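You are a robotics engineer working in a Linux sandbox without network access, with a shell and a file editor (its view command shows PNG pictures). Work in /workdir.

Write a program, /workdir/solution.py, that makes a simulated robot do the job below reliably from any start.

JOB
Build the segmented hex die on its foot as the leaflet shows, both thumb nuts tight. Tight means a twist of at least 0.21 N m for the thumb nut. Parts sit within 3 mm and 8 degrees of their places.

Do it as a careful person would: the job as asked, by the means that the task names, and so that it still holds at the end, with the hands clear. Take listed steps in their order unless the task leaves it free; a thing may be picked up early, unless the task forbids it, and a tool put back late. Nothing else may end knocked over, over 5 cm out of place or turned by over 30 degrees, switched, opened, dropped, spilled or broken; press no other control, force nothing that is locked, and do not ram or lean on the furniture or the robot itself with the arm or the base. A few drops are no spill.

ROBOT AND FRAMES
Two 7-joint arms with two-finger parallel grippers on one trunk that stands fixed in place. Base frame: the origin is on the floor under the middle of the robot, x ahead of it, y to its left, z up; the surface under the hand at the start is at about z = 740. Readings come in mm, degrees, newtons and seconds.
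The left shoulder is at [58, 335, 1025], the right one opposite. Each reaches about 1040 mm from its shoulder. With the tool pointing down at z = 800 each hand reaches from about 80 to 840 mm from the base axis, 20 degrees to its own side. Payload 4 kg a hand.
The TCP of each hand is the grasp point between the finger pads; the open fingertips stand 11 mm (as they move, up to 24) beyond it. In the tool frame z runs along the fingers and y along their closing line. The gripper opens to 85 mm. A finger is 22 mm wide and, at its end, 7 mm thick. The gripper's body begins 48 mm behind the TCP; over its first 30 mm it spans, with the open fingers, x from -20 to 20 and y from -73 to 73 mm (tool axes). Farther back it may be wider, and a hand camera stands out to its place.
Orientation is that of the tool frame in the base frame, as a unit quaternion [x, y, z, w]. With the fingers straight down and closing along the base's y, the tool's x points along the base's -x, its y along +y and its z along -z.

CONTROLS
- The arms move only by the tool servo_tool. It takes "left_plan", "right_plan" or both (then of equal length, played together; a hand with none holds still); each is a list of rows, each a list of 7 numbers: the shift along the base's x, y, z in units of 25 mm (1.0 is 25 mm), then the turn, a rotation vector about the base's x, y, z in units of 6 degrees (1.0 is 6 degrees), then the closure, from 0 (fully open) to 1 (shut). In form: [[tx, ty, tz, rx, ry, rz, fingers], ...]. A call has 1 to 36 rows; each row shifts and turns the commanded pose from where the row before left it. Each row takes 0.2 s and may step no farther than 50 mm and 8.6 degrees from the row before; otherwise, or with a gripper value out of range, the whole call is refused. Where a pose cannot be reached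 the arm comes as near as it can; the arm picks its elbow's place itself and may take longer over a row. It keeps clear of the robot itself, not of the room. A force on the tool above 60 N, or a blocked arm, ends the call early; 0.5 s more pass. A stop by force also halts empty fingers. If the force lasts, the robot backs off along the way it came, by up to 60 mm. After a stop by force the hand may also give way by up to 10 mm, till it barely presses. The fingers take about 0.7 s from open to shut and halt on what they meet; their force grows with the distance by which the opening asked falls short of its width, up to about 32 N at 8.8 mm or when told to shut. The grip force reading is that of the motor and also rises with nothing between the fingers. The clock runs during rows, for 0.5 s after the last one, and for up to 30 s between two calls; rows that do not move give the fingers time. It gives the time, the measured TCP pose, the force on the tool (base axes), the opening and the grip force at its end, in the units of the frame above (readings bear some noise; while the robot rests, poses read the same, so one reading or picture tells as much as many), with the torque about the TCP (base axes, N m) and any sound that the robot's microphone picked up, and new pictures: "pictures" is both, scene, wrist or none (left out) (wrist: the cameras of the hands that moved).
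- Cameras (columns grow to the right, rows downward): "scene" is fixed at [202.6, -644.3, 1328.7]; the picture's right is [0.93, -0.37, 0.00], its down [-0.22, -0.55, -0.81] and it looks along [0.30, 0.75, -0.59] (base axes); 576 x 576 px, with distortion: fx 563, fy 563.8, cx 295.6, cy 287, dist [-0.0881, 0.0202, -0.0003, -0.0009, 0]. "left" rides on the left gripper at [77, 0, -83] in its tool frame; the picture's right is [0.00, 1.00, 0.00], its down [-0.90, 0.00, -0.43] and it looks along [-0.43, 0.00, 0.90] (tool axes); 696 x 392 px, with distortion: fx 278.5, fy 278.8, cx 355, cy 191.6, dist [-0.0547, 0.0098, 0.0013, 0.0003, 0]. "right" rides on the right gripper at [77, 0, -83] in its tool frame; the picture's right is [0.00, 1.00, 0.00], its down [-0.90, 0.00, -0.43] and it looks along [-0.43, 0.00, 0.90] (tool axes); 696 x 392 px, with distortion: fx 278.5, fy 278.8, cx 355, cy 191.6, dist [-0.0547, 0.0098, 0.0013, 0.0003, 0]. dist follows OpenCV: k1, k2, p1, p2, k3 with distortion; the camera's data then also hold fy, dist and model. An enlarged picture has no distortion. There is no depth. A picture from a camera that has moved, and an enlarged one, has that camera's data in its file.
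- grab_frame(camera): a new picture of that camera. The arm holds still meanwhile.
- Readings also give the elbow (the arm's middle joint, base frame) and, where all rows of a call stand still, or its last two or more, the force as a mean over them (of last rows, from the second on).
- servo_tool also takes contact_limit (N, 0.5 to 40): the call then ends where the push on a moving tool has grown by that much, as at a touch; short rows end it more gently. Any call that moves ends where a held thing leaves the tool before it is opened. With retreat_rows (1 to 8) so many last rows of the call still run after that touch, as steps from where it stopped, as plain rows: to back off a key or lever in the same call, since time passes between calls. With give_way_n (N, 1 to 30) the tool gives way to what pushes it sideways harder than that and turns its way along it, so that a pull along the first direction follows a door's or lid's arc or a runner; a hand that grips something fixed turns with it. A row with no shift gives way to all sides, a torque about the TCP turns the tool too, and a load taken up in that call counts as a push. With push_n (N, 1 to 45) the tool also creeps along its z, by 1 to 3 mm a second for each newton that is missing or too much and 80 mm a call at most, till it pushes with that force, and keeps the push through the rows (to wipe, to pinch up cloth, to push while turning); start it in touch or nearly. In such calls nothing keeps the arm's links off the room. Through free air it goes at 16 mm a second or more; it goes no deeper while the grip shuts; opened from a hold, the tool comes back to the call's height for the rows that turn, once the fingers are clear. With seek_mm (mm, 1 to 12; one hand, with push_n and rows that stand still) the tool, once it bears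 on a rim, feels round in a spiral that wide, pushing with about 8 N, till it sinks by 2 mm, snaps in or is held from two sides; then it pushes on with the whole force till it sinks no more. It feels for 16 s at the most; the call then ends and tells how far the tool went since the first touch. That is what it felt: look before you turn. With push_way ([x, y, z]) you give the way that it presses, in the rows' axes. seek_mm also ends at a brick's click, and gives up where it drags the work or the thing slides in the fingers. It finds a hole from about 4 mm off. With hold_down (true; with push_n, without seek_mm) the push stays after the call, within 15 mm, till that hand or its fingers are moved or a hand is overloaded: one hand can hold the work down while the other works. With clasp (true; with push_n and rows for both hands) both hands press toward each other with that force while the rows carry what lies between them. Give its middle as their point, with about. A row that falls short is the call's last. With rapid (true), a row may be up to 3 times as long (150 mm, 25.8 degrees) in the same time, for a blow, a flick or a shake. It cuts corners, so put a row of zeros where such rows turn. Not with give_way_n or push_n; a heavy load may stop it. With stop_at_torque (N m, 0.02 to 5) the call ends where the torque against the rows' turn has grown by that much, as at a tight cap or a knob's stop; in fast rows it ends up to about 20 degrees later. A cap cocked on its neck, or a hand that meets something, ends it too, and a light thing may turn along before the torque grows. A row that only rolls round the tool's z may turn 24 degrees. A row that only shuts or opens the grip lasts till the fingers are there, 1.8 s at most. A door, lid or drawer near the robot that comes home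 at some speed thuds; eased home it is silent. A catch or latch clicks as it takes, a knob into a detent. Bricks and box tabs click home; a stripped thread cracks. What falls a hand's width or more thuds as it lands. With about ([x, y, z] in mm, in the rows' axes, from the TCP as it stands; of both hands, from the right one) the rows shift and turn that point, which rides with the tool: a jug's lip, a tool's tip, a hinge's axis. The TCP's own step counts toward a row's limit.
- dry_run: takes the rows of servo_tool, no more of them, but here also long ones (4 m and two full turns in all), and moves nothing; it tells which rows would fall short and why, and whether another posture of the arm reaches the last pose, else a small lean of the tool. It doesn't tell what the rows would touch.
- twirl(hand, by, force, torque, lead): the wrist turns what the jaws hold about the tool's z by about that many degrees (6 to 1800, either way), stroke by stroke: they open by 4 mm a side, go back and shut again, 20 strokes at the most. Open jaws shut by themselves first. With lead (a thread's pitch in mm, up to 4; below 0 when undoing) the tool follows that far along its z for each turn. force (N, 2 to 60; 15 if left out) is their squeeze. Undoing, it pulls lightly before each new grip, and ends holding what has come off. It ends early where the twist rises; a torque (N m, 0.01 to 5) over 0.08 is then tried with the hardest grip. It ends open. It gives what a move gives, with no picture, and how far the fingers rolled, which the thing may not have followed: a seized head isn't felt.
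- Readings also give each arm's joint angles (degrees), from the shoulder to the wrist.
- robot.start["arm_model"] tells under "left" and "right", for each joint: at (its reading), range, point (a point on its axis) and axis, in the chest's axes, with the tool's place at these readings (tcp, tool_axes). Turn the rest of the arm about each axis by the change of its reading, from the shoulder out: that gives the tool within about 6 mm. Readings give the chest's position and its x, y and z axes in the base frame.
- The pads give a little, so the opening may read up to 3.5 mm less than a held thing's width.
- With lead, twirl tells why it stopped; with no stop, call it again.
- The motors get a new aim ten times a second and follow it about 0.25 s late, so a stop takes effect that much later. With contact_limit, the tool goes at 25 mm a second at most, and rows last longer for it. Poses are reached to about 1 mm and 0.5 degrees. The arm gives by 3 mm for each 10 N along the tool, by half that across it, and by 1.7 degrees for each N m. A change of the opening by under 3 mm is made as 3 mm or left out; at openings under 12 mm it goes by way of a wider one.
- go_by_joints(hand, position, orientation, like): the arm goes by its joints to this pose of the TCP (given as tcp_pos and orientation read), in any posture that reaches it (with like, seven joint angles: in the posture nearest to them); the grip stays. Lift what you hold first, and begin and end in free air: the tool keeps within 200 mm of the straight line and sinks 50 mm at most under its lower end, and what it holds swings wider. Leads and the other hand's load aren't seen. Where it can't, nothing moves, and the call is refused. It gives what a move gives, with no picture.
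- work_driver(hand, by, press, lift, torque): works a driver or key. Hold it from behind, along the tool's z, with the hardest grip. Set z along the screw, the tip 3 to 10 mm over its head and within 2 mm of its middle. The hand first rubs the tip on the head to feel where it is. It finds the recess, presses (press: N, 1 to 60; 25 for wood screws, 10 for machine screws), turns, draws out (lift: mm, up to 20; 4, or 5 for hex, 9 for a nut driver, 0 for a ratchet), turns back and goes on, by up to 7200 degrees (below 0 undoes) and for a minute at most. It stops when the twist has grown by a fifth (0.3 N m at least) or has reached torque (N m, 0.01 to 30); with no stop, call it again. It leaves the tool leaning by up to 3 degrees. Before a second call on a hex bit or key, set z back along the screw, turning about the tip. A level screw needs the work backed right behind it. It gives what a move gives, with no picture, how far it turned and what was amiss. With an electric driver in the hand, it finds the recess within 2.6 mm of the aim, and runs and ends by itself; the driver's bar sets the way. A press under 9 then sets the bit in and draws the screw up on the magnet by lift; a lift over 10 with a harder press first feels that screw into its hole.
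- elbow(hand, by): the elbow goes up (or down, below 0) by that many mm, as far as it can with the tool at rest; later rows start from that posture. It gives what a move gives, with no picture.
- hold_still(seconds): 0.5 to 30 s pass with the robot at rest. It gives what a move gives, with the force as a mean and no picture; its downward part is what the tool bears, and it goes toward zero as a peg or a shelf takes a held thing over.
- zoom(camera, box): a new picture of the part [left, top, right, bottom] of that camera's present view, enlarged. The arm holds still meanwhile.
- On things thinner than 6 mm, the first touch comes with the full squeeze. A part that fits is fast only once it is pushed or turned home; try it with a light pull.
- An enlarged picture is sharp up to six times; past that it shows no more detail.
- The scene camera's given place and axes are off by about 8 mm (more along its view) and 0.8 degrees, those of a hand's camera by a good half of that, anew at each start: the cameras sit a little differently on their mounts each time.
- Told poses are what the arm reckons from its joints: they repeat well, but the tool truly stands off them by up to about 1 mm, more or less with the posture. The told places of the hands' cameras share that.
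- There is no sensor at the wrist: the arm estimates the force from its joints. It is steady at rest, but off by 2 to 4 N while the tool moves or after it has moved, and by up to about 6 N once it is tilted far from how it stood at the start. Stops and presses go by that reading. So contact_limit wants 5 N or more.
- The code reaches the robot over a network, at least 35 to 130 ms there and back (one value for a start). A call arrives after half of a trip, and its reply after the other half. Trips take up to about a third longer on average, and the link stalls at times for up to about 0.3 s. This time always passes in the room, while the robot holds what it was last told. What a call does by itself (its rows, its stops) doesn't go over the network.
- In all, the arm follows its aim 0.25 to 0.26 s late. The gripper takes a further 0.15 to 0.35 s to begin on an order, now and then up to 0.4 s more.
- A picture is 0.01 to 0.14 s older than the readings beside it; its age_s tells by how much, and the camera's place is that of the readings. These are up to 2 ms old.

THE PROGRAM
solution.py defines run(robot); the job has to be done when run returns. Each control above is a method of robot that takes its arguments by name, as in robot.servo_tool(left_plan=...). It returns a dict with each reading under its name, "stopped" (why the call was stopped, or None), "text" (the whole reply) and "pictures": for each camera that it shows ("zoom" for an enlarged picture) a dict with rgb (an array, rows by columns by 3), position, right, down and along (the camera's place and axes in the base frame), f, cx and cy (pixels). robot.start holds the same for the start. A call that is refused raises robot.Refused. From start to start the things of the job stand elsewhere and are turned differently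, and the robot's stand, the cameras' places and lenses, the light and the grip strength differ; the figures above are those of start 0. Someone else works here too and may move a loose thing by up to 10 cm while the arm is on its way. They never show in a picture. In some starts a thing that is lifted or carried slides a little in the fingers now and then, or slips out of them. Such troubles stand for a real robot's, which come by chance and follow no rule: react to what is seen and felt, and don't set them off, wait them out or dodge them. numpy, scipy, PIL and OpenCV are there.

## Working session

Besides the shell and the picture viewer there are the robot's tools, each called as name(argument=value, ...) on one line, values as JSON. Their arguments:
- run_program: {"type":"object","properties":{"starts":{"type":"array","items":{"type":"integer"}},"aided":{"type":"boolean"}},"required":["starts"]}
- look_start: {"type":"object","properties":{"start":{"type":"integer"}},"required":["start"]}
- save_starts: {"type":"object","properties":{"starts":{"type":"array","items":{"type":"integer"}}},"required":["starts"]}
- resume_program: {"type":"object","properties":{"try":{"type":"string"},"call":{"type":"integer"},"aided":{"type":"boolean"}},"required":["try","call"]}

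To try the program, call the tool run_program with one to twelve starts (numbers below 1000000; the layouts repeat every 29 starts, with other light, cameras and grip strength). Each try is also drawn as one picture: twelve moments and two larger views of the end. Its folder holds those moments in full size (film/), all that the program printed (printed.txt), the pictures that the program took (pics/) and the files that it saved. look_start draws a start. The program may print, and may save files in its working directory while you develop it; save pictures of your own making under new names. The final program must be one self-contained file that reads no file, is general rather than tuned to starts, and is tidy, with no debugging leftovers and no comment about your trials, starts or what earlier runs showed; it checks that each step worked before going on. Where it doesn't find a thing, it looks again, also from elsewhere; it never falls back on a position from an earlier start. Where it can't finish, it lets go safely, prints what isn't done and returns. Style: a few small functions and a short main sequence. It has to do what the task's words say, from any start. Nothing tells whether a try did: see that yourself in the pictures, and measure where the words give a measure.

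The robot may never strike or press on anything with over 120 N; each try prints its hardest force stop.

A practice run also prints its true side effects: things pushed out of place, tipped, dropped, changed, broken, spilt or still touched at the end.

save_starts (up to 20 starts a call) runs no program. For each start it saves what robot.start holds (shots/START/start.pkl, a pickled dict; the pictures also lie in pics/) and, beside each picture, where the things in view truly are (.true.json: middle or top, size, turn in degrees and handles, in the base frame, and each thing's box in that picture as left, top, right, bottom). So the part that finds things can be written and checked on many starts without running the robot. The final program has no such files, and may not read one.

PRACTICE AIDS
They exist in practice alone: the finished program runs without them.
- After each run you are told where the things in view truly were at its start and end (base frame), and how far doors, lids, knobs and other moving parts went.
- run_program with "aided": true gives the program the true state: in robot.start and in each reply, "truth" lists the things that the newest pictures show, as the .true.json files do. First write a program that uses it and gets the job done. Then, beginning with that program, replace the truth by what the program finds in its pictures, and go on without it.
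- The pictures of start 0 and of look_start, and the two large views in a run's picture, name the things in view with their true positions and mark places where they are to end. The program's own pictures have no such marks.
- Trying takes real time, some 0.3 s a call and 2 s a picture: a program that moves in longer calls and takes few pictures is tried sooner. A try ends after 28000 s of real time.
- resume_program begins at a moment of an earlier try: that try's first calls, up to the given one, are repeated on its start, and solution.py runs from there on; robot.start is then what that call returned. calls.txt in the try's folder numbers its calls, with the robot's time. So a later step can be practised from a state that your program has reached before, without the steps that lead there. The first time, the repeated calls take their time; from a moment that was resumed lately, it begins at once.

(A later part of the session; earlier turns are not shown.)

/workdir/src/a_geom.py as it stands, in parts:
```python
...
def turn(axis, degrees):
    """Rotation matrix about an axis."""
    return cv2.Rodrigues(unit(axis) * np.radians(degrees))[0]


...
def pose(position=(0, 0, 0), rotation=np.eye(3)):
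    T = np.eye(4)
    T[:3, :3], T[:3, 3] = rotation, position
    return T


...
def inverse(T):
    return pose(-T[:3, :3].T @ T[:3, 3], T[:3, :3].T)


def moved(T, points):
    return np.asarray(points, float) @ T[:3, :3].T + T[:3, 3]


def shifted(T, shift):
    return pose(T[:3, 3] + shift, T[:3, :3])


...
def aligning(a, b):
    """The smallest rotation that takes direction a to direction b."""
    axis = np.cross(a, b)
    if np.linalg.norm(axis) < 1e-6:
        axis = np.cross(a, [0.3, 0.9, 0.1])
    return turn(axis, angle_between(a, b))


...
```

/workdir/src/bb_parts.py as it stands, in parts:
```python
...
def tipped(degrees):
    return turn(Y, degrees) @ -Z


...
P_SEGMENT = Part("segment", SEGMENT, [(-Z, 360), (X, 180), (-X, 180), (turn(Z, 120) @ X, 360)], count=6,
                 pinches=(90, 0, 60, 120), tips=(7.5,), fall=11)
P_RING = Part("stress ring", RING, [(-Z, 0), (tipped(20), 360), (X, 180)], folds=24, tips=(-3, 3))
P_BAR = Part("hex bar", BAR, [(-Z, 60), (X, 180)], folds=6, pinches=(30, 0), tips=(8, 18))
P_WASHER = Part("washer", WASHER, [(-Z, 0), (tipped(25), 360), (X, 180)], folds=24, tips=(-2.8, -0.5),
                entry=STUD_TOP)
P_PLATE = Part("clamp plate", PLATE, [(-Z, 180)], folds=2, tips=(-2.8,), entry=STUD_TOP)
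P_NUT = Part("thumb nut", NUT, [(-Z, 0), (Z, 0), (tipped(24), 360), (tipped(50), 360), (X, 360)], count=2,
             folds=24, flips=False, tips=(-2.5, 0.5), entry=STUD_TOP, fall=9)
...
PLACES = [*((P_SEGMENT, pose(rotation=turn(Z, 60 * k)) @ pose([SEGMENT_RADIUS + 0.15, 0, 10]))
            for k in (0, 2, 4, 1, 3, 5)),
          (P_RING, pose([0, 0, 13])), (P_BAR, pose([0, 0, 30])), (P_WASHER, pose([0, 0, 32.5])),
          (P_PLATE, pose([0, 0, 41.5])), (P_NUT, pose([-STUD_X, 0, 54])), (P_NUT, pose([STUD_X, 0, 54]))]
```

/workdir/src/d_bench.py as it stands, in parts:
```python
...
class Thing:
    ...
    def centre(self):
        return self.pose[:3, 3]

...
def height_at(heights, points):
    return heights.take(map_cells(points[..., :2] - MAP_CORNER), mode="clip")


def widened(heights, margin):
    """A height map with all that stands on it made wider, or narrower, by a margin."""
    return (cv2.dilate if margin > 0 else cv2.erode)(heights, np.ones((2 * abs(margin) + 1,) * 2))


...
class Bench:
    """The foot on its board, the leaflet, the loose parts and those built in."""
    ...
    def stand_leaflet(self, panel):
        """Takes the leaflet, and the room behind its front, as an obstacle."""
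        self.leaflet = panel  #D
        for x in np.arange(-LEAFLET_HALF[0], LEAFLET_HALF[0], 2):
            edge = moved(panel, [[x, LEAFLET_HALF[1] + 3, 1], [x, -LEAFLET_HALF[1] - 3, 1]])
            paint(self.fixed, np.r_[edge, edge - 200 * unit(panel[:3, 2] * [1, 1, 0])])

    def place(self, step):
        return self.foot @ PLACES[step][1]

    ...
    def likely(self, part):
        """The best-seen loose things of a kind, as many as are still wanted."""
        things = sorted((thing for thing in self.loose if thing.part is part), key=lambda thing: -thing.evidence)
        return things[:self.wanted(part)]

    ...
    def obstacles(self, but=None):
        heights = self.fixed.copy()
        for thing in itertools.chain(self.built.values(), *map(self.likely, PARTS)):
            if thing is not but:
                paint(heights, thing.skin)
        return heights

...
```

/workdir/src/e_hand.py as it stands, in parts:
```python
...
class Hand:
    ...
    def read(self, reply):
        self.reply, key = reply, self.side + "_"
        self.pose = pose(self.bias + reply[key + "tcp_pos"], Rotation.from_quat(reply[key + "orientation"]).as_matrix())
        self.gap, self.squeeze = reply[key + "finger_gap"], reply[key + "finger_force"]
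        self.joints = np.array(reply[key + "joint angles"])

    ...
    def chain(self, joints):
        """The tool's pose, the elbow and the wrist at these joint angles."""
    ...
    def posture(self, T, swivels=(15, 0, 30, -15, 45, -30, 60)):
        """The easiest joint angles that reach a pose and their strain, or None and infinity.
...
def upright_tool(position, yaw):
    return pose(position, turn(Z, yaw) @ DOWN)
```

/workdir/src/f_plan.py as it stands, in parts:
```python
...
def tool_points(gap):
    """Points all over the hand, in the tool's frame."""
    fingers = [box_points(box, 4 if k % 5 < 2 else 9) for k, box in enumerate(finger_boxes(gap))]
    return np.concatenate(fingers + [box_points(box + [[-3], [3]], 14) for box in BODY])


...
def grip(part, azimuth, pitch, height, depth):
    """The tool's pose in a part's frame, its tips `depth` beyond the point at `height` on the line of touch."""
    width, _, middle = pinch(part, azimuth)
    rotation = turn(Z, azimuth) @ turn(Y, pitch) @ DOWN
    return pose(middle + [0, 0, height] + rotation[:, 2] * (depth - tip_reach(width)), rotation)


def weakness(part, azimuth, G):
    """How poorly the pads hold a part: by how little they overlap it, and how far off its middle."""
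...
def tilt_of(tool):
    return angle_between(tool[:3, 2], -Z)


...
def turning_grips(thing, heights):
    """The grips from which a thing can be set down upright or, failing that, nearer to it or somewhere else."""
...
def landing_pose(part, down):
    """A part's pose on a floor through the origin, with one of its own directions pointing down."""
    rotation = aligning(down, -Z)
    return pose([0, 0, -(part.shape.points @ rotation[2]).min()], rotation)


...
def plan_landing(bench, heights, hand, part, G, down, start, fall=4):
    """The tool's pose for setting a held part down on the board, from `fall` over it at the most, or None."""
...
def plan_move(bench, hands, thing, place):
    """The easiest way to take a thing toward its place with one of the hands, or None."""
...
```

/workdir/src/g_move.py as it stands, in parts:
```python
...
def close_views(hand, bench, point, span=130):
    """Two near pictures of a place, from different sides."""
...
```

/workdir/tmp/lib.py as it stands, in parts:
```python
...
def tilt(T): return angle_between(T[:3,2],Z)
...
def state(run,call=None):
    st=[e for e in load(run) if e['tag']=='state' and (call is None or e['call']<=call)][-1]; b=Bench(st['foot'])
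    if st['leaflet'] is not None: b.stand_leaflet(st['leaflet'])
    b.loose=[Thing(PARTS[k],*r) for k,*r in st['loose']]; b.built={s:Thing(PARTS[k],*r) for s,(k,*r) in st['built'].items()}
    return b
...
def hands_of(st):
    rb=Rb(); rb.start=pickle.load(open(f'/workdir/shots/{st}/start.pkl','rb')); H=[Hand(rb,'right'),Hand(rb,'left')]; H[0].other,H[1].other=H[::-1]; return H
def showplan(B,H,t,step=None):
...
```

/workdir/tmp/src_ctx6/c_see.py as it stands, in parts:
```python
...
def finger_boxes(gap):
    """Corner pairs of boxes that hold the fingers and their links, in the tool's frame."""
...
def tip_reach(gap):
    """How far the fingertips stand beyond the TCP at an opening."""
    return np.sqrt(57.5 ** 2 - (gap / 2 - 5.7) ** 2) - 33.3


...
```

```bash
cd /workdir; grep -n "nut\|HEARD" runs/023_start33/notes.txt | cut -c1-420 | head -50; ls runs/023_start33 | head -20; ls runs/023_start33/film
```

```text
3:[64] survey ((ate 0.67 [543 260 764]) (ing 0.67 [337 111 764]) (her 0.76 [426 331 756]) (nut 0.73 [327   0 761]) (bar 0.73 [549 -43 781]) (ent 0.65 [565 109 769]) (ent 0.65 [458 -86 769]) (ent 0.64 [539  21 769]) (ent 0.63 [473 -51 769]) (nut 0.55 [309 269 753]) (ent 0.62 [ 538 -127  769]) (ent 0.59 [ 482 -262  748]) (nut 0.53 [663 -79 752]) (her 0.43 [405  53 785]) (nut 0.47 [658  28 749]) (nut 0.43 [650 -49 752])
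112:[275] around [454.31  59.02 760.48] ((bar 0.78 [550 -44 781] 0) (nut 0.68 [328   0 759] 0))
114:[294] survey ((ate 0.66 [543 259 764]) (her 0.75 [427 330 756]) (ing 0.59 [594  42 763]) (nut 0.73 [327   0 761]) (bar 0.70 [549 -43 785]) (nut 0.57 [309 268 753]) (her 0.44 [405  53 785]) (nut 0.53 [663 -78 753]) (nut 0.46 [ 663 -117  751]))
123:[320] around [454.31  59.02 760.48] ((bar 0.78 [549 -44 784] 0) (nut 0.71 [327   0 759] 0))
125:[339] survey ((ate 0.66 [543 259 765]) (ing 0.61 [615 247 752]) (her 0.75 [427 330 756]) (nut 0.71 [327   0 759]) (bar 0.68 [549 -43 781]) (nut 0.55 [309 269 753]) (nut 0.51 [661 -79 754]) (nut 0.45 [653 -40 750]))
143:[387] around [454.31  59.02 760.48] ((bar 0.77 [493  24 805] 0) (nut 0.72 [328   0 759] 0))
153:[411] around [454.31  59.02 760.48] ((bar 0.69 [488  29 805] 0) (nut 0.68 [328   0 759] 0))
172:[459] around [454.31  59.02 760.48] ((her 0.77 [518 128 756] 0) (nut 0.67 [328   0 759] 0))
191:[505] around [454.31  59.02 760.48] ((ate 0.69 [525 122 756] 0) (nut 0.67 [328   0 759] 0))
197:[520] around [591.85 121.45 760.48] ((ate 0.67 [578 120 758] 0) (nut 0.45 [685 120 750] 84))
208:[547] close thumb nut 0.61 [328.49   0.04 759.48] [ 0. -0. -1.] (left 0.26 () False)
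212:[557] HEARD (heard: thud, thud, thud)
213:[557] FORCED DROP thumb nut transit [-17.41  29.33 100.12]
214:[558] TROUBLE forced drop of thumb nut
216:[563] SITS NOT 10 thumb nut 0.10 [ 0.03 -0.46  8.01] 6.55
219:[574] gone thumb nut [660.73 -79.18 754.4 ]
220:[579] around [660.73 -79.18 760.48] ((nut 0.45 [665 -41 755] 90) (nut 0.45 [690 -44 748] 64))
221:[585] gone thumb nut [665.42 -41.14 755.11]
222:[590] around [665.42 -41.14 760.48] ((nut 0.43 [659 -56 755] 85) (nut 0.45 [685 120 750] 84))
223:[594] gone thumb nut [684.79 119.72 749.55]
224:[599] around [684.79 119.72 760.48] ((nut 0.43 [686 101 752] 85))
225:[603] close thumb nut 0.45 [706.43 127.35 754.12] [-0.8   0.03 -0.6 ] None
226:[609] gone thumb nut [658.87 -56.31 754.63]
228:[617] close thumb nut 0.58 [308.91 268.37 753.21] [0.97 0.24 0.  ] (left 16.65 ([1. 0. 0.] [1. 0. 0.]) False)
235:[635] close thumb nut 0.59 [344.33 279.02 765.18] [ 1.   -0.01 -0.  ] (left 16.47 ([ 1.  0. -0.] [ 1.  0. -0.]) False)
calls.txt
d0071_lastlook.jpg
d0076_load.jpg
d0078_foot.jpg
d0078_load.jpg
d0090_sits.jpg
d0098_lastlook.jpg
d0103_load.jpg
d0105_foot.jpg
d0105_load.jpg
d0116_sits.jpg
d0124_lastlook.jpg
d0129_load.jpg
d0131_foot.jpg
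d0131_load.jpg
d0142_sits.jpg
d0149_lastlook.jpg
d0154_load.jpg
d0156_foot.jpg
d0156_load.jpg
00_0s.png
01_49s.png
02_98s.png
03_140s.png
04_224s.png
05_317s.png
06_438s.png
07_613s.png
08_912s.png
09_1072s.png
10_1273s.png
11_1482s.png
```

```bash
cd /workdir; cat > tmp/t17.py <<'E'
exec(open('/workdir/tmp/lib.py').read())
H=hands_of(33); B=state('023_start33',648)
for t in B.likely(P_NUT): print(t.centre,t.pose[:3,2],t.share)
t=[t for t in B.likely(P_NUT) if t.centre[1]>250][0]
hs=widened(B.obstacles(but=t),2)
ms=turning_grips(t,hs)
import collections
print(len(ms),collections.Counter((tuple(np.round(m.downs[0])),round(tilt_of(m.T@m.G)),H[0].posture(m.T@m.G)[0] is not None,H[1].posture(m.T@m.G)[0] is not None) for m in ms))
showplan(B,H,t,10)
E
python tmp/t17.py; cat src/b_parts.py src/bb_parts.py
```

```text
[363.67 298.76 765.67] [-1.    0.01 -0.01] 1
[706.43 127.35 754.12] [ 0.75 -0.29  0.6 ] 0.4524054028093667
555 Counter({((np.float64(-1.0), np.float64(-0.0), np.float64(0.0)), 30, False, True): 24, ((np.float64(1.0), np.float64(0.0), np.float64(0.0)), 30, False, True): 24, ((np.float64(1.0), np.float64(0.0), np.float64(0.0)), 30, True, True): 18, ((np.float64(-1.0), np.float64(-0.0), np.float64(0.0)), 30, True, True): 18, ((np.float64(-1.0), np.float64(-0.0), np.float64(0.0)), 5, True, True): 10, ((np.float64(1.0), np.float64(0.0), np.float64(0.0)), 5, True, True): 10, ((np.float64(-1.0), np.float64(-0.0), np.float64(0.0)), 35, False, True): 10, ((np.float64(1.0), np.float64(0.0), np.float64(0.0)), 35, False, True): 10, ((np.float64(-1.0), np.float64(-0.0), np.float64(0.0)), 45, False, False): 10, ((np.float64(1.0), np.float64(0.0), np.float64(0.0)), 45, False, False): 10, ((np.float64(1.0), np.float64(0.0), np.float64(0.0)), 33, True, True): 10, ((np.float64(-1.0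), np.float64(-0.0), np.float64(0.0)), 33, True, True): 10, ((np.float64(1.0), np.float64(-0.0), np.float64(0.0)), 49, False, False): 8, ((np.float64(-1.0), np.float64(-0.0), np.float64(0.0)), 0, True, True): 6, ((np.float64(1.0), np.float64(0.0), np.float64(0.0)), 0, True, True): 6, ((np.float64(-1.0), np.float64(-0.0), np.float64(0.0)), 10, True, False): 6, ((np.float64(1.0), np.float64(0.0), np.float64(0.0)), 10, True, False): 6, ((np.float64(-1.0), np.float64(-0.0), np.float64(0.0)), 15, False, True): 6, ((np.float64(1.0), np.float64(0.0), np.float64(0.0)), 15, False, True): 6, ((np.float64(-1.0), np.float64(-0.0), np.float64(0.0)), 20, False, True): 6, ((np.float64(1.0), np.float64(0.0), np.float64(0.0)), 20, False, True): 6, ((np.float64(-1.0), np.float64(-0.0), np.float64(0.0)), 20, False, False): 6, ((np.float64(1.0), np.float64(0.0), np.float64(0.0)), 20, False, False): 6, ((np.float64(-1.0), np.float64(-0.0), np.float64(0.0)), 25, False, True): 6, ((np.float64(1.0), np.float64(0.0), np.float64(0.0)), 25, False, True): 6, ((np.float64(1.0), np.float64(0.0), np.float64(0.0)), 25, False, False): 6, ((np.float64(1.0), np.float64(0.0), np.float64(0.0)), 30, False, False): 6, ((np.float64(1.0), np.float64(0.0), np.float64(0.0)), 35, False, False): 6, ((np.float64(-1.0), np.float64(-0.0), np.float64(0.0)), 40, False, True): 6, ((np.float64(1.0), np.float64(0.0), np.float64(0.0)), 40, False, True): 6, ((np.float64(1.0), np.float64(0.0), np.float64(0.0)), 40, False, False): 6, ((np.float64(-1.0), np.float64(-0.0), np.float64(0.0)), 45, False, True): 6, ((np.float64(1.0), np.float64(0.0), np.float64(0.0)), 45, False, True): 6, ((np.float64(-1.0), np.float64(-0.0), np.float64(0.0)), 50, False, True): 6, ((np.float64(-1.0), np.float64(0.0), np.float64(0.0)), 31, False, True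): 6, ((np.float64(1.0), np.float64(0.0), np.float64(0.0)), 31, True, True): 6, ((np.float64(1.0), np.float64(-0.0), np.float64(0.0)), 31, False, True): 6, ((np.float64(-1.0), np.float64(-0.0), np.float64(0.0)), 31, True, True): 6, ((np.float64(-1.0), np.float64(-0.0), np.float64(0.0)), 32, True, True): 6, ((np.float64(1.0), np.float64(0.0), np.float64(0.0)), 32, True, True): 6, ((np.float64(-1.0), np.float64(0.0), np.float64(0.0)), 33, False, False): 6, ((np.float64(1.0), np.float64(-0.0), np.float64(0.0)), 33, False, False): 6, ((np.float64(1.0), np.float64(-0.0), np.float64(0.0)), 36, False, False): 6, ((np.float64(-1.0), np.float64(0.0), np.float64(0.0)), 36, False, False): 6, ((np.float64(-1.0), np.float64(-0.0), np.float64(0.0)), 36, True, False): 6, ((np.float64(1.0), np.float64(0.0), np.float64(0.0)), 36, True, False): 6, ((np.float64(-1.0), np.float64(0.0), np.float64(0.0)), 49, False, False): 6, ((np.float64(1.0), np.float64(0.0), np.float64(0.0)), 50, False, True): 5, ((np.float64(-0.0), np.float64(-0.0), np.float64(-1.0)), 45, False, False): 4, ((np.float64(-1.0), np.float64(-0.0), np.float64(0.0)), 10, False, True): 4, ((np.float64(1.0), np.float64(0.0), np.float64(0.0)), 10, False, True): 4, ((np.float64(-1.0), np.float64(-0.0), np.float64(0.0)), 15, True, False): 4, ((np.float64(1.0), np.float64(0.0), np.float64(0.0)), 15, True, False): 4, ((np.float64(-1.0), np.float64(-0.0), np.float64(0.0)), 25, False, False): 4, ((np.float64(-1.0), np.float64(-0.0), np.float64(0.0)), 30, False, False): 4, ((np.float64(-1.0), np.float64(-0.0), np.float64(0.0)), 35, False, False): 4, ((np.float64(-1.0), np.float64(-0.0), np.float64(0.0)), 40, False, False): 4, ((np.float64(1.0), np.float64(-0.0), np.float64(0.0)), 32, False, False): 4, ((np.float64(-1.0), np.float64(0.0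), np.float64(0.0)), 32, False, False): 4, ((np.float64(-1.0), np.float64(0.0), np.float64(0.0)), 33, False, True): 4, ((np.float64(1.0), np.float64(-0.0), np.float64(0.0)), 33, False, True): 4, ((np.float64(-1.0), np.float64(-0.0), np.float64(0.0)), 35, True, True): 4, ((np.float64(1.0), np.float64(0.0), np.float64(0.0)), 35, True, True): 4, ((np.float64(-1.0), np.float64(0.0), np.float64(0.0)), 38, False, True): 4, ((np.float64(1.0), np.float64(-0.0), np.float64(0.0)), 38, False, True): 4, ((np.float64(1.0), np.float64(0.0), np.float64(0.0)), 38, True, True): 4, ((np.float64(-1.0), np.float64(-0.0), np.float64(0.0)), 38, True, True): 4, ((np.float64(-1.0), np.float64(0.0), np.float64(0.0)), 41, False, True): 4, ((np.float64(1.0), np.float64(-0.0), np.float64(0.0)), 41, False, True): 4, ((np.float64(1.0), np.float64(0.0), np.float64(0.0)), 41, True, True): 4, ((np.float64(-1.0), np.float64(-0.0), np.float64(0.0)), 41, True, True): 4, ((np.float64(1.0), np.float64(-0.0), np.float64(0.0)), 39, False, False): 4, ((np.float64(1.0), np.float64(0.0), np.float64(0.0)), 39, True, False): 4, ((np.float64(1.0), np.float64(-0.0), np.float64(0.0)), 42, False, False): 4, ((np.float64(1.0), np.float64(0.0), np.float64(0.0)), 42, True, False): 4, ((np.float64(-1.0), np.float64(0.0), np.float64(0.0)), 39, False, False): 3, ((np.float64(-1.0), np.float64(-0.0), np.float64(0.0)), 39, True, False): 3, ((np.float64(-1.0), np.float64(0.0), np.float64(0.0)), 42, False, False): 3, ((np.float64(-1.0), np.float64(-0.0), np.float64(0.0)), 42, True, False): 3, ((np.float64(1.0), np.float64(-0.0), np.float64(0.0)), 44, False, True): 3, ((np.float64(-1.0), np.float64(0.0), np.float64(0.0)), 44, False, True): 3, ((np.float64(-1.0), np.float64(-0.0), np.float64(0.0)), 44, True, True): 3, ((np.float64(1.0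), np.float64(0.0), np.float64(0.0)), 44, True, True): 3, ((np.float64(-1.0), np.float64(0.0), np.float64(0.0)), 48, False, True): 3, ((np.float64(1.0), np.float64(0.0), np.float64(0.0)), 48, True, True): 3, ((np.float64(1.0), np.float64(-0.0), np.float64(0.0)), 48, False, True): 3, ((np.float64(-1.0), np.float64(-0.0), np.float64(0.0)), 48, True, True): 3, ((np.float64(-0.0), np.float64(-0.0), np.float64(-1.0)), 40, False, False): 2, ((np.float64(-0.0), np.float64(-0.0), np.float64(-1.0)), 35, False, False): 2, ((np.float64(-0.0), np.float64(-0.0), np.float64(-1.0)), 30, False, False): 2, ((np.float64(-0.0), np.float64(-0.0), np.float64(-1.0)), 25, False, False): 2, ((np.float64(-1.0), np.float64(-0.0), np.float64(0.0)), 5, True, False): 2, ((np.float64(1.0), np.float64(0.0), np.float64(0.0)), 5, True, False): 2, ((np.float64(-1.0), np.float64(-0.0), np.float64(0.0)), 10, True, True): 2, ((np.float64(1.0), np.float64(0.0), np.float64(0.0)), 10, True, True): 2, ((np.float64(-1.0), np.float64(-0.0), np.float64(0.0)), 15, False, False): 2, ((np.float64(1.0), np.float64(0.0), np.float64(0.0)), 15, False, False): 2, ((np.float64(-0.0), np.float64(-0.0), np.float64(-1.0)), 49, False, False): 2, ((np.float64(-1.0), np.float64(0.0), np.float64(0.0)), 32, False, True): 2, ((np.float64(1.0), np.float64(-0.0), np.float64(0.0)), 32, False, True): 2, ((np.float64(-0.0), np.float64(-0.0), np.float64(-1.0)), 39, False, False): 1, ((np.float64(-0.0), np.float64(-0.0), np.float64(-1.0)), 39, True, False): 1, ((np.float64(-0.0), np.float64(-0.0), np.float64(-1.0)), 42, False, False): 1, ((np.float64(-0.0), np.float64(-0.0), np.float64(-1.0)), 42, True, False): 1})
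   thumb nut [-90.64 239.74  -9.81] down[ 1.   -0.    0.01] left cost 16.5 tilt 10 cz 0.00 w 27.4 -> down [-1.   -0.    0.01] land [-69.08 219.95   8.13] axis [-0.17  0.   -0.99] tip [-4.92 -0.    0.87] path 4 zmax 45 1.3s


# ---------------------------------------------------------------- the kit

def hexagon(apothem):
    return [(60 * i, apothem) for i in range(6)]


def rectangle(half_length, half_width):
    return [(0, half_length), (90, half_width), (180, half_length), (270, half_width)]


def prism(sides, low, high, chamfer, at=(0, 0)):
    c = chamfer
    return Loft([(-c - 1, low), (-c, low), (0, low + c), (0, high - c), (-c, high), (-c - 1, high)], sides, at)


def tube(inner, outer, half, inner_chamfer, outer_chamfer):
    a, b, middle = inner_chamfer, outer_chamfer, (inner + outer) / 2
    return Loft([(middle, -half), (outer - b, -half), (outer, b - half), (outer, half - b), (outer - b, half),
                 (inner + a, half), (inner, half - a), (inner, a - half), (inner + a, -half), (middle, -half)])


def bore(radius, half, x=0):
    return Loft([(radius + 2, half), (radius + 1, half), (radius, half - 1), (radius, 1 - half),
                 (radius + 1, -half), (radius + 2, -half)], at=(x, 0), hollow=True)


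def stud(x):
    return Loft([(9, 0), (7, 0), (7, 36.5), (6.5, 37), (4, 37), (4, 58.1), (3, 60), (0, 60)], at=(x, 0))


STUD_X, STUD_TOP = 50, 60
BOARD_Z, TABLE_Z = -24, -36
BOARD_HALF = np.array([290, 130])
SEGMENT_RADIUS = 17.15

FOOT = Shape(prism(rectangle(66, 40), BOARD_Z, 0, 0.6),
             Loft([(27, 0), (25.5, 0), (24.35, -1.15), (24.35, -8), (0, -8)], hollow=True),
             Loft([(2, -8), (0, -8), (0, -1.15), (-1.15, 0), (-3, 0)], hexagon(10.17)),
             stud(-STUD_X), stud(STUD_X), spacing=2.5)
SEGMENT = Shape(prism([(a, 23.81 - SEGMENT_RADIUS * np.cos(np.radians(a))) for a in range(-25, 26, 10)]
                      + [(120, 8.465), (180, 6.8), (240, 8.465)], -18, 18, 0.9))
RING = Shape(tube(24.45, 29.5, 13, 1.4, 0.6))
BAR = Shape(prism(hexagon(10), -30, 30, 1.45))
WASHER = Shape(tube(12.2, 23.4, 4.5, 1, 0.6))
PLATE = Shape(prism(rectangle(63, 22), -4.5, 4.5, 0.6), bore(12.45, 4.5), bore(4.65, 4.5, -STUD_X),
              bore(4.65, 4.5, STUD_X), spacing=2.5)
NUT = Shape(Loft([(6, -8), (7.4, -8), (8, -7.4), (8, -2), (13.1, -2), (13.7, -1.3), (13.7, 7.3), (13.1, 8),
                  (4.9, 8), (4.3, 7.4), (4.3, -7.4), (4.9, -8), (6, -8)]))
LEAFLET_HALF, LEAFLET_LEAN = np.array([148.5, 210]), 30
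LEAFLET = Shape(prism(rectangle(*LEAFLET_HALF), -1, 0, 0.2), spacing=6)


def angles(span, step):
    return np.linspace(-span / 2, span / 2, max(1, round(span / step)), endpoint=False)


class Part:
    """A kind of thing.

    stances: the ways it rests, as (its own direction that points down, the range of yaw that looks different).
    folds, flips: its symmetry about its axis, and whether it is the same upside down.
    pinches: the turns about its axis at which the jaws can hold it; the first suits building it in.
    tips: how high over its middle the fingertips may be for that, the best first.
    entry: how high over the foot the things stand that it is lowered over or between.
    fall: how high over its seat it may be let go.
    """

    def __init__(self, name, shape, stances, count=1, folds=1, flips=True, pinches=(0,), tips=(), entry=28, fall=0):
        self.name, self.shape, self.count, self.pinches, self.tips = name, shape, count, pinches, tips
        self.round, self.flips, self.entry, self.fall = folds > 6, flips, entry, fall
        self.spins = [pose(rotation=turn(Z, 360 * k / folds)) for k in range(folds)]
        self.planes = ConvexHull(shape.points).equations
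        thinned = np.unique(np.round(shape.points / 3), axis=0, return_index=True)[1]
        self.skin, self.normals = shape.points[thinned], (shape.first + shape.second)[thinned]
        spread = np.random.default_rng(0).uniform(self.skin.min(0), self.skin.max(0), (600, 3))
        self.core, self.half = spread[shape.contains(spread)], shape.points[:, 2].max()
        self.rests = [[turn(Z, yaw) @ aligning(down, -Z) for yaw in angles(span, 230 / shape.radius)]
                      for down, span in stances]

    def tumbles(self):
        """Turns that cover all the ways it may have fallen, in groups by how far its axis leans."""
        step = np.clip(230 / self.shape.radius, 7, 15)
        rolls = angles(360 / len(self.spins), max(7, 230 / np.abs(self.skin[:, :2]).max()))
        return [[turn(Z, heading) @ turn(Y, lean) @ turn(Z, roll)
                 for heading in angles(360, step / np.sin(np.radians(lean))) for roll in rolls]
                for lean in np.arange(step / 2, 90 if self.flips else 180, step)]

    def encloses(self, points, depth=1):
        return (points @ self.planes[:, :3].T + self.planes[:, 3]).max(1) < -depth

    def alike(self, T):
        """The poses that look the same as this one."""
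        if self.round and abs(T[2, 2]) < 0.995:
            T = T @ pose(rotation=turn(Z, np.degrees(np.arctan2(T[2, 1], T[2, 0]))))
        ends = [T, T @ pose(rotation=turn(X, 180))] if self.flips else [T]
        return [end @ spin for end in ends for spin in self.spins]


def tipped(degrees):
    return turn(Y, degrees) @ -Z


P_FOOT = Part("foot", FOOT, [(-Z, 180)])
P_LEAFLET = Part("leaflet", LEAFLET, [(tipped(90 - LEAFLET_LEAN), 40)])
P_SEGMENT = Part("segment", SEGMENT, [(-Z, 360), (X, 180), (-X, 180), (turn(Z, 120) @ X, 360)], count=6,
                 pinches=(90, 0, 60, 120), tips=(7.5,), fall=11)
P_RING = Part("stress ring", RING, [(-Z, 0), (tipped(20), 360), (X, 180)], folds=24, tips=(-3, 3))
P_BAR = Part("hex bar", BAR, [(-Z, 60), (X, 180)], folds=6, pinches=(30, 0), tips=(8, 18))
P_WASHER = Part("washer", WASHER, [(-Z, 0), (tipped(25), 360), (X, 180)], folds=24, tips=(-2.8, -0.5),
                entry=STUD_TOP)
P_PLATE = Part("clamp plate", PLATE, [(-Z, 180)], folds=2, tips=(-2.8,), entry=STUD_TOP)
P_NUT = Part("thumb nut", NUT, [(-Z, 0), (Z, 0), (tipped(24), 360), (tipped(50), 360), (X, 360)], count=2,
             folds=24, flips=False, tips=(-2.5, 0.5), entry=STUD_TOP, fall=9)
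PARTS = P_SEGMENT, P_RING, P_BAR, P_WASHER, P_PLATE, P_NUT

# The leaflet's order, with each place in the foot's frame.
PLACES = [*((P_SEGMENT, pose(rotation=turn(Z, 60 * k)) @ pose([SEGMENT_RADIUS + 0.15, 0, 10]))
            for k in (0, 2, 4, 1, 3, 5)),
          (P_RING, pose([0, 0, 13])), (P_BAR, pose([0, 0, 30])), (P_WASHER, pose([0, 0, 32.5])),
          (P_PLATE, pose([0, 0, 41.5])), (P_NUT, pose([-STUD_X, 0, 54])), (P_NUT, pose([STUD_X, 0, 54]))]
```

```bash
cd /workdir; nproc; free -g | head -2; cp -r src tmp/src_ctx7; cat > tmp/t18.py <<'E'
import os; os.environ['OMP_NUM_THREADS']=os.environ['OPENBLAS_NUM_THREADS']='1'
exec(open('/workdir/tmp/lib.py').read())
cv2.setNumThreads(1)
import multiprocessing as mp
H=hands_of(14)
STANCES={P_SEGMENT:[-Z,X,-X,turn(Z,120)@X],P_RING:[-Z,X],P_BAR:[-Z,X],P_WASHER:[-Z,X],P_PLATE:[-Z],P_NUT:[-Z,Z,X,tipped(50)]}
def make(seed):
    rng=np.random.default_rng(seed)
    F=pose([rng.choice([405,405,455,505,555]),rng.choice([-140,-90,-40,10,60]),776],turn(Z,-90)); B=Bench(F)
    B.stand_leaflet(pose(F[:3,3]+[250,rng.uniform(-120,120),99],aligning(Z,np.array([-np.sin(np.radians(30)),0,np.cos(np.radians(30))]))@np.eye(3)) if False else LEAF(F,rng))
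    part=[P_SEGMENT,P_SEGMENT,P_RING,P_BAR,P_WASHER,P_PLATE,P_NUT,P_NUT][rng.integers(8)]; k=rng.integers(len(STANCES[part])) if rng.random()<.6 else 0
    while True:
        p=F[:3,3]+[rng.uniform(-220,220),rng.uniform(-380,380),0]
        T=pose(p,turn(Z,rng.uniform(0,360)))@landing_pose(part,STANCES[part][k]); T[2,3]-=F[2,3]
        sk=moved(T,part.skin); ring=np.array([sk+[a,b,0] for a in(-8,8) for b in (-8,8)]).reshape(-1,3); h=height_at(B.fixed,ring)
        if np.ptp(h)<1 and h.max()<755 and sk[:,0].min()>185: T[2,3]+=h.max(); break
    return B,Thing(part,T,100,1),k
L0=state('023_start14')
def LEAF(F,rng): return shifted(L0.leaflet,F[:3,3]-L0.foot[:3,3]+[0,rng.uniform(0,200),0])
class Stop(Exception): pass
def job(seed):
    B,t,k=make(seed); part=t.part; step=[s for s,(q,p) in enumerate(PLACES) if q is part][0]
    out='%d foot%s %s k%d %s'%(seed,B.foot[:2,3],part.name,k,np.round(t.centre)); n=0; res='LOOP'
    for h in H: h.joints=h.posture(upright_tool([430,230*h.sign,1060],20*h.sign))[0]; h.pose=h.aim=h.chain(h.joints)[0]
    for n in range(6):
        B.loose=[t]; h=H[int(t.centre[1]>0)]
        class V: pass
        def view(point,span,h=h): v=V(); v.eye=moved(h.pose,h.mount[:3,3]); return v
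        h.view=view; h.jaws=lambda g:None
        def trav(hand,goal,heights): hand.pose=goal; hand.joints=hand.posture(goal)[0]
        globals()['travel']=trav
        nv=len(close_views(h,B,t.centre))
        if nv<2: out+=' VIEWS%d'%nv
        m=plan_move(B,[h,h.other],t,B.place(step))
        if m is None: res='NOPLAN'; break
        if not m.downs: res='ok'; break
        la=plan_landing(B,widened(B.obstacles(t),2),m.hand,part,m.G,m.downs[0],m.joints)
        t=Thing(part,la@inverse(m.G),100,1); out+=' -> %s(%.0f)'%(np.round(t.centre[:2]),tilt(t.pose))
    return res,n,out
if __name__=='__main__':
    a,b=map(int,sys.argv[1:3])
    with mp.Pool(os.cpu_count()) as P: R=P.map(job,range(a,b),1)
    import collections; print(collections.Counter((r[0],r[1]) for r in R))
    for r in R:
        if r[0]!='ok' or r[1]>2 or 'VIEWS' in r[2]: print(*r)
E
time timeout 560 python tmp/t18.py 0 300
```

```text
2
               total        used        free      shared  buff/cache   available
Mem:               3           0           3           0           0           3
Counter({('ok', 0): 182, ('ok', 1): 93, ('ok', 2): 15, ('LOOP', 5): 9, ('ok', 3): 1})
LOOP 5 7 foot[555.  10.] washer k1 [ 468. -158.  775.] -> [ 465. -170.](90) -> [ 465. -170.](90) -> [ 465. -170.](90) -> [ 465. -170.](90) -> [ 465. -170.](90) -> [ 465. -170.](90)
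LOOP 5 11 foot[ 405. -140.] washer k1 [250. 185. 763.] -> [333. 120.](90) -> [333. 100.](90) -> [333. 100.](90) -> [333. 100.](90) -> [333. 100.](90) -> [333. 100.](90)
LOOP 5 31 foot[455.  60.] washer k1 [ 533. -290.  763.] -> [ 509. -200.](90) -> [ 509. -200.](90) -> [ 509. -200.](90) -> [ 509. -200.](90) -> [ 509. -200.](90) -> [ 509. -200.](90)
LOOP 5 35 foot[405. -90.] thumb nut k0 [ 228. -469.  748.] VIEWS0 -> [ 297. -350.](0) -> [ 315. -350.](0) -> [ 333. -350.](0) -> [ 333. -350.](0) -> [ 333. -350.](0) -> [ 333. -350.](0)
LOOP 5 147 foot[405.  60.] washer k1 [491. -16. 775.] -> [ 477. -120.](90) -> [ 459. -140.](90) -> [ 459. -140.](90) -> [ 459. -140.](90) -> [ 459. -140.](90) -> [ 459. -140.](90)
ok 3 157 foot[405. -90.] hex bar k0 [ 276. -420.  770.] -> [ 315. -350.](0) -> [ 315. -350.](0) -> [ 351. -350.](0)
ok 1 189 foot[405. -40.] washer k0 [ 247. -399.  744.] VIEWS0 -> [ 333. -300.](0)
LOOP 5 193 foot[505. -40.] washer k1 [314.  -5. 763.] -> [397. 120.](90) -> [397. 120.](90) -> [397. 120.](90) -> [397. 120.](90) -> [397. 120.](90) -> [397. 120.](90)
ok 1 223 foot[405.  60.] clamp plate k0 [230. 424. 744.] VIEWS0 -> [315. 320.](0)
ok 1 254 foot[405. -40.] thumb nut k2 [ 227. -371.  754.] VIEWS0 -> [ 297. -300.](0)
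LOOP 5 271 foot[555.  10.] washer k1 [414. 384. 763.] -> [447. 270.](90) -> [447. 270.](90) -> [447. 270.](90) -> [447. 270.](90) -> [447. 270.](90) -> [447. 270.](90)
LOOP 5 294 foot[405.  10.] washer k1 [332. 241. 775.] -> [315. 250.](90) -> [315. 250.](90) -> [315. 250.](90) -> [315. 250.](90) -> [315. 250.](90) -> [315. 250.](90)
LOOP 5 297 foot[ 405. -140.] thumb nut k1 [ 248. -498.  748.] -> [ 297. -400.](90) -> [ 297. -400.](90) -> [ 297. -400.](90) -> [ 297. -400.](90) -> [ 297. -400.](90) -> [ 297. -400.](90)
real	4m9.751s
user	8m7.480s
sys	0m2.510s
```

```bash
cd /workdir; cat > tmp/t19.py <<'E'
exec(open('/workdir/tmp/t18.py').read().split("if __name__")[0])
import collections
B,t,k=make(7); B.loose=[t]; hs=widened(B.obstacles(but=t),2)
ms=turning_grips(t,hs)
print(collections.Counter((tuple(np.round(m.downs[0]).astype(int).tolist()),) for m in ms))
part=P_WASHER
for pitch in range(35,56,5):
  for height in (-4.5,0,4.5):
    for depth in (9,5,3,1):
        G=grip(part,0,pitch,height,depth); print(pitch,height,depth,'weak %.2f'%weakness(part,0,G),'room %.1f'%moved(landing_pose(part,-Z)@G,tool_points(46.8))[:,2].min(), end=' | ')
    print()
print(finger_boxes(46.8),tip_reach(46.8))
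E
python tmp/t19.py; grep -n "her [0-9.]* \[[^]]*\] 9[0-9]\|her [0-9.]* \[[^]]*\] 8[0-9]" runs/*/notes.txt | head; grep -h "close washer" runs/*/notes.txt | awk '{print}' | grep -v "\-1\.\]" | head -20
```

```text
Counter({((1, 0, 0),): 546, ((-1, 0, 0),): 444, ((-1, -1, 0),): 204, ((1, -1, 0),): 102})
35 -4.5 9 weak 1.63 room -13.7 | 35 -4.5 5 weak 1.63 room -10.4 | 35 -4.5 3 weak 1.63 room -8.8 | 35 -4.5 1 weak 1.63 room -7.1 | 
35 0 9 weak 1.63 room -9.2 | 35 0 5 weak 1.63 room -5.9 | 35 0 3 weak 1.66 room -4.3 | 35 0 1 weak 1.76 room -2.6 | 
35 4.5 9 weak 1.63 room -4.7 | 35 4.5 5 weak 1.76 room -1.4 | 35 4.5 3 weak 1.99 room 0.2 | 35 4.5 1 weak 3.33 room 1.9 | 
40 -4.5 9 weak 1.63 room -14.0 | 40 -4.5 5 weak 1.63 room -10.9 | 40 -4.5 3 weak 1.63 room -9.4 | 40 -4.5 1 weak 1.64 room -7.8 | 
40 0 9 weak 1.63 room -9.5 | 40 0 5 weak 1.63 room -6.4 | 40 0 3 weak 1.66 room -4.9 | 40 0 1 weak 1.76 room -3.3 | 
40 4.5 9 weak 1.63 room -5.0 | 40 4.5 5 weak 1.69 room -1.9 | 40 4.5 3 weak 1.95 room -0.4 | 40 4.5 1 weak 3.20 room 1.2 | 
45 -4.5 9 weak 1.63 room -14.1 | 45 -4.5 5 weak 1.63 room -11.3 | 45 -4.5 3 weak 1.63 room -9.9 | 45 -4.5 1 weak 1.64 room -8.5 | 
45 0 9 weak 1.63 room -9.6 | 45 0 5 weak 1.63 room -6.8 | 45 0 3 weak 1.66 room -5.4 | 45 0 1 weak 1.69 room -4.0 | 
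45 4.5 9 weak 1.63 room -5.1 | 45 4.5 5 weak 1.67 room -2.3 | 45 4.5 3 weak 1.86 room -0.9 | 45 4.5 1 weak 3.08 room 0.5 | 
50 -4.5 9 weak 1.63 room -14.2 | 50 -4.5 5 weak 1.63 room -11.6 | 50 -4.5 3 weak 1.63 room -10.4 | 50 -4.5 1 weak 1.64 room -9.1 | 
50 0 9 weak 1.63 room -9.7 | 50 0 5 weak 1.63 room -7.1 | 50 0 3 weak 1.64 room -5.9 | 50 0 1 weak 1.69 room -4.6 | 
50 4.5 9 weak 1.63 room -5.2 | 50 4.5 5 weak 1.66 room -2.6 | 50 4.5 3 weak 1.82 room -1.4 | 50 4.5 1 weak 3.00 room -0.1 | 
55 -4.5 9 weak 1.63 room -14.2 | 55 -4.5 5 weak 1.63 room -11.9 | 55 -4.5 3 weak 1.63 room -10.7 | 55 -4.5 1 weak 1.64 room -9.6 | 
55 0 9 weak 1.63 room -9.7 | 55 0 5 weak 1.63 room -7.4 | 55 0 3 weak 1.64 room -6.2 | 55 0 1 weak 1.67 room -5.1 | 
55 4.5 9 weak 1.63 room -5.2 | 55 4.5 5 weak 1.66 room -2.9 | 55 4.5 3 weak 1.69 room -1.7 | 55 4.5 1 weak 2.49 room -0.6 | 
[[[-11.    23.4  -16.59]
  [ 11.    30.7   21.41]]

 [[-10.    23.4  -23.59]
  [ 10.    37.4   15.41]]

 [[-19.    22.4  -36.59]
  [ 19.    38.4  -14.59]]

 [[-14.    23.4  -36.59]
  [ 14.    57.4  -20.59]]

 [[-19.    20.   -52.59]
  [ 19.    69.4  -36.59]]

 [[-11.   -30.7  -16.59]
  [ 11.   -23.4   21.41]]

 [[-10.   -37.4  -23.59]
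  [ 10.   -23.4   15.41]]

 [[-19.   -38.4  -36.59]
  [ 19.   -22.4  -14.59]]

 [[-14.   -57.4  -36.59]
  [ 14.   -23.4  -20.59]]

 [[-19.   -69.4  -52.59]
  [ 19.   -20.   -36.59]]] 21.407951890013216
runs/020_start7/notes.txt:252:[534] around [ 472.75 -179.99  761.78] ((ent 0.72 [ 520 -126  760] 90) (ent 0.68 [ 459 -159  761] 90) (bar 0.78 [350 -73 785] 0) (her 0.45 [ 453 -114  784] 90))
runs/020_start8/notes.txt:138:[335] around [ 462.61 -215.97  761.08] ((bar 0.68 [ 543 -190  782] 0) (ent 0.73 [ 462 -209  759] 90) (her 0.58 [ 451 -160  783] 90))
runs/021_start17/notes.txt:74:[236] around [ 505.43 -139.86  761.08] ((nut 0.73 [488 -56 760] 0) (bar 0.81 [ 588 -241  782] 0) (ent 0.66 [ 603 -109  770] 0) (her 0.47 [ 535 -155  802] 82) (her 0.70 [372 -92 755] 30) (ent 0.57 [537  13 770] 0))
runs/021_start17/notes.txt:93:[288] around [480.03 -29.2  761.08] ((her 0.70 [372 -92 755] 30) (nut 0.73 [468  -9 760] 5) (ent 0.60 [536  12 770] 0) (ent 0.67 [ 603 -110  770] 0) (her 0.44 [ 550 -113  779] 90) (nut 0.42 [ 505 -140  820] 180) (ing 0.64 [514 109 765] 0))
runs/021_start17/notes.txt:110:[327] around [ 684.37 -145.91  761.08] ((bar 0.72 [ 588 -240  782] 0) (ent 0.66 [ 603 -109  770] 0) (bar 0.47 [ 703 -105  745] 90) (her 0.44 [ 726 -124  763] 90))
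runs/021_start35/notes.txt:45:[142] around [548.94  45.8  761.18] ((ent 0.73 [534  82 761] 90) (her 0.55 [469 -10 777] 90) (ent 0.57 [457 -59 770] 0) (bar 0.44 [658  31 750] 90) (nut 0.43 [665  93 753] 52))
runs/023_start29/notes.txt:137:[341] around [ 715.95 -123.44  761.88] ((her 0.55 [713 -90 760] 96) (nut 0.42 [757 -24 755] 90))
runs/023_start30/notes.txt:45:[139] around [405.2  -39.63 761.18] ((her 0.71 [ 301 -107  757] 0) (nut 0.72 [514   6 760] 0) (bar 0.76 [319  48 782] 0) (her 0.44 [ 404 -110  777] 90) (ent 0.46 [380  71 766] 90) (ent 0.62 [565 -42 747] 90))
runs/023_start30/notes.txt:46:[143] around [376.37  19.45 761.18] ((her 0.74 [ 301 -107  757] 0) (bar 0.80 [319  47 782] 0) (ent 0.70 [378  77 761] 90) (nut 0.75 [265  97 751] 22) (nut 0.72 [514   6 760] 0) (her 0.44 [ 404 -110  777] 90))
runs/023_start37/notes.txt:60:[170] around [ 383.7  -108.36  759.98] ((ing 0.67 [338  17 764] 0) (ent 0.66 [ 369 -146  759] 90) (her 0.44 [ 444 -161  775] 90) (ent 0.62 [ 479 -184  758] 90))
[365] close washer 0.66 [350.2  357.09 752.85] [-0.4  -0.03 -0.92] (left 2.13 () False)
[698] close washer 0.67 [563.71 154.01 760.29] [ 0.11 -0.01 -0.99] (left 0.25 () False)
[288] close washer 0.73 [371.77 -91.71 754.98] [-0.49 -0.03 -0.87] (left 3.08 () False)
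[329] close washer 0.73 [350.81 357.54 753.47] [-0.4  -0.02 -0.91] (left 1.89 () False)
[438] close washer 0.64 [507.34  96.88 824.1 ] [ 0.94  0.08 -0.34] (left 15.84 ([-0.94 -0.   -0.34] [-0.94 -0.   -0.34]) False)
```

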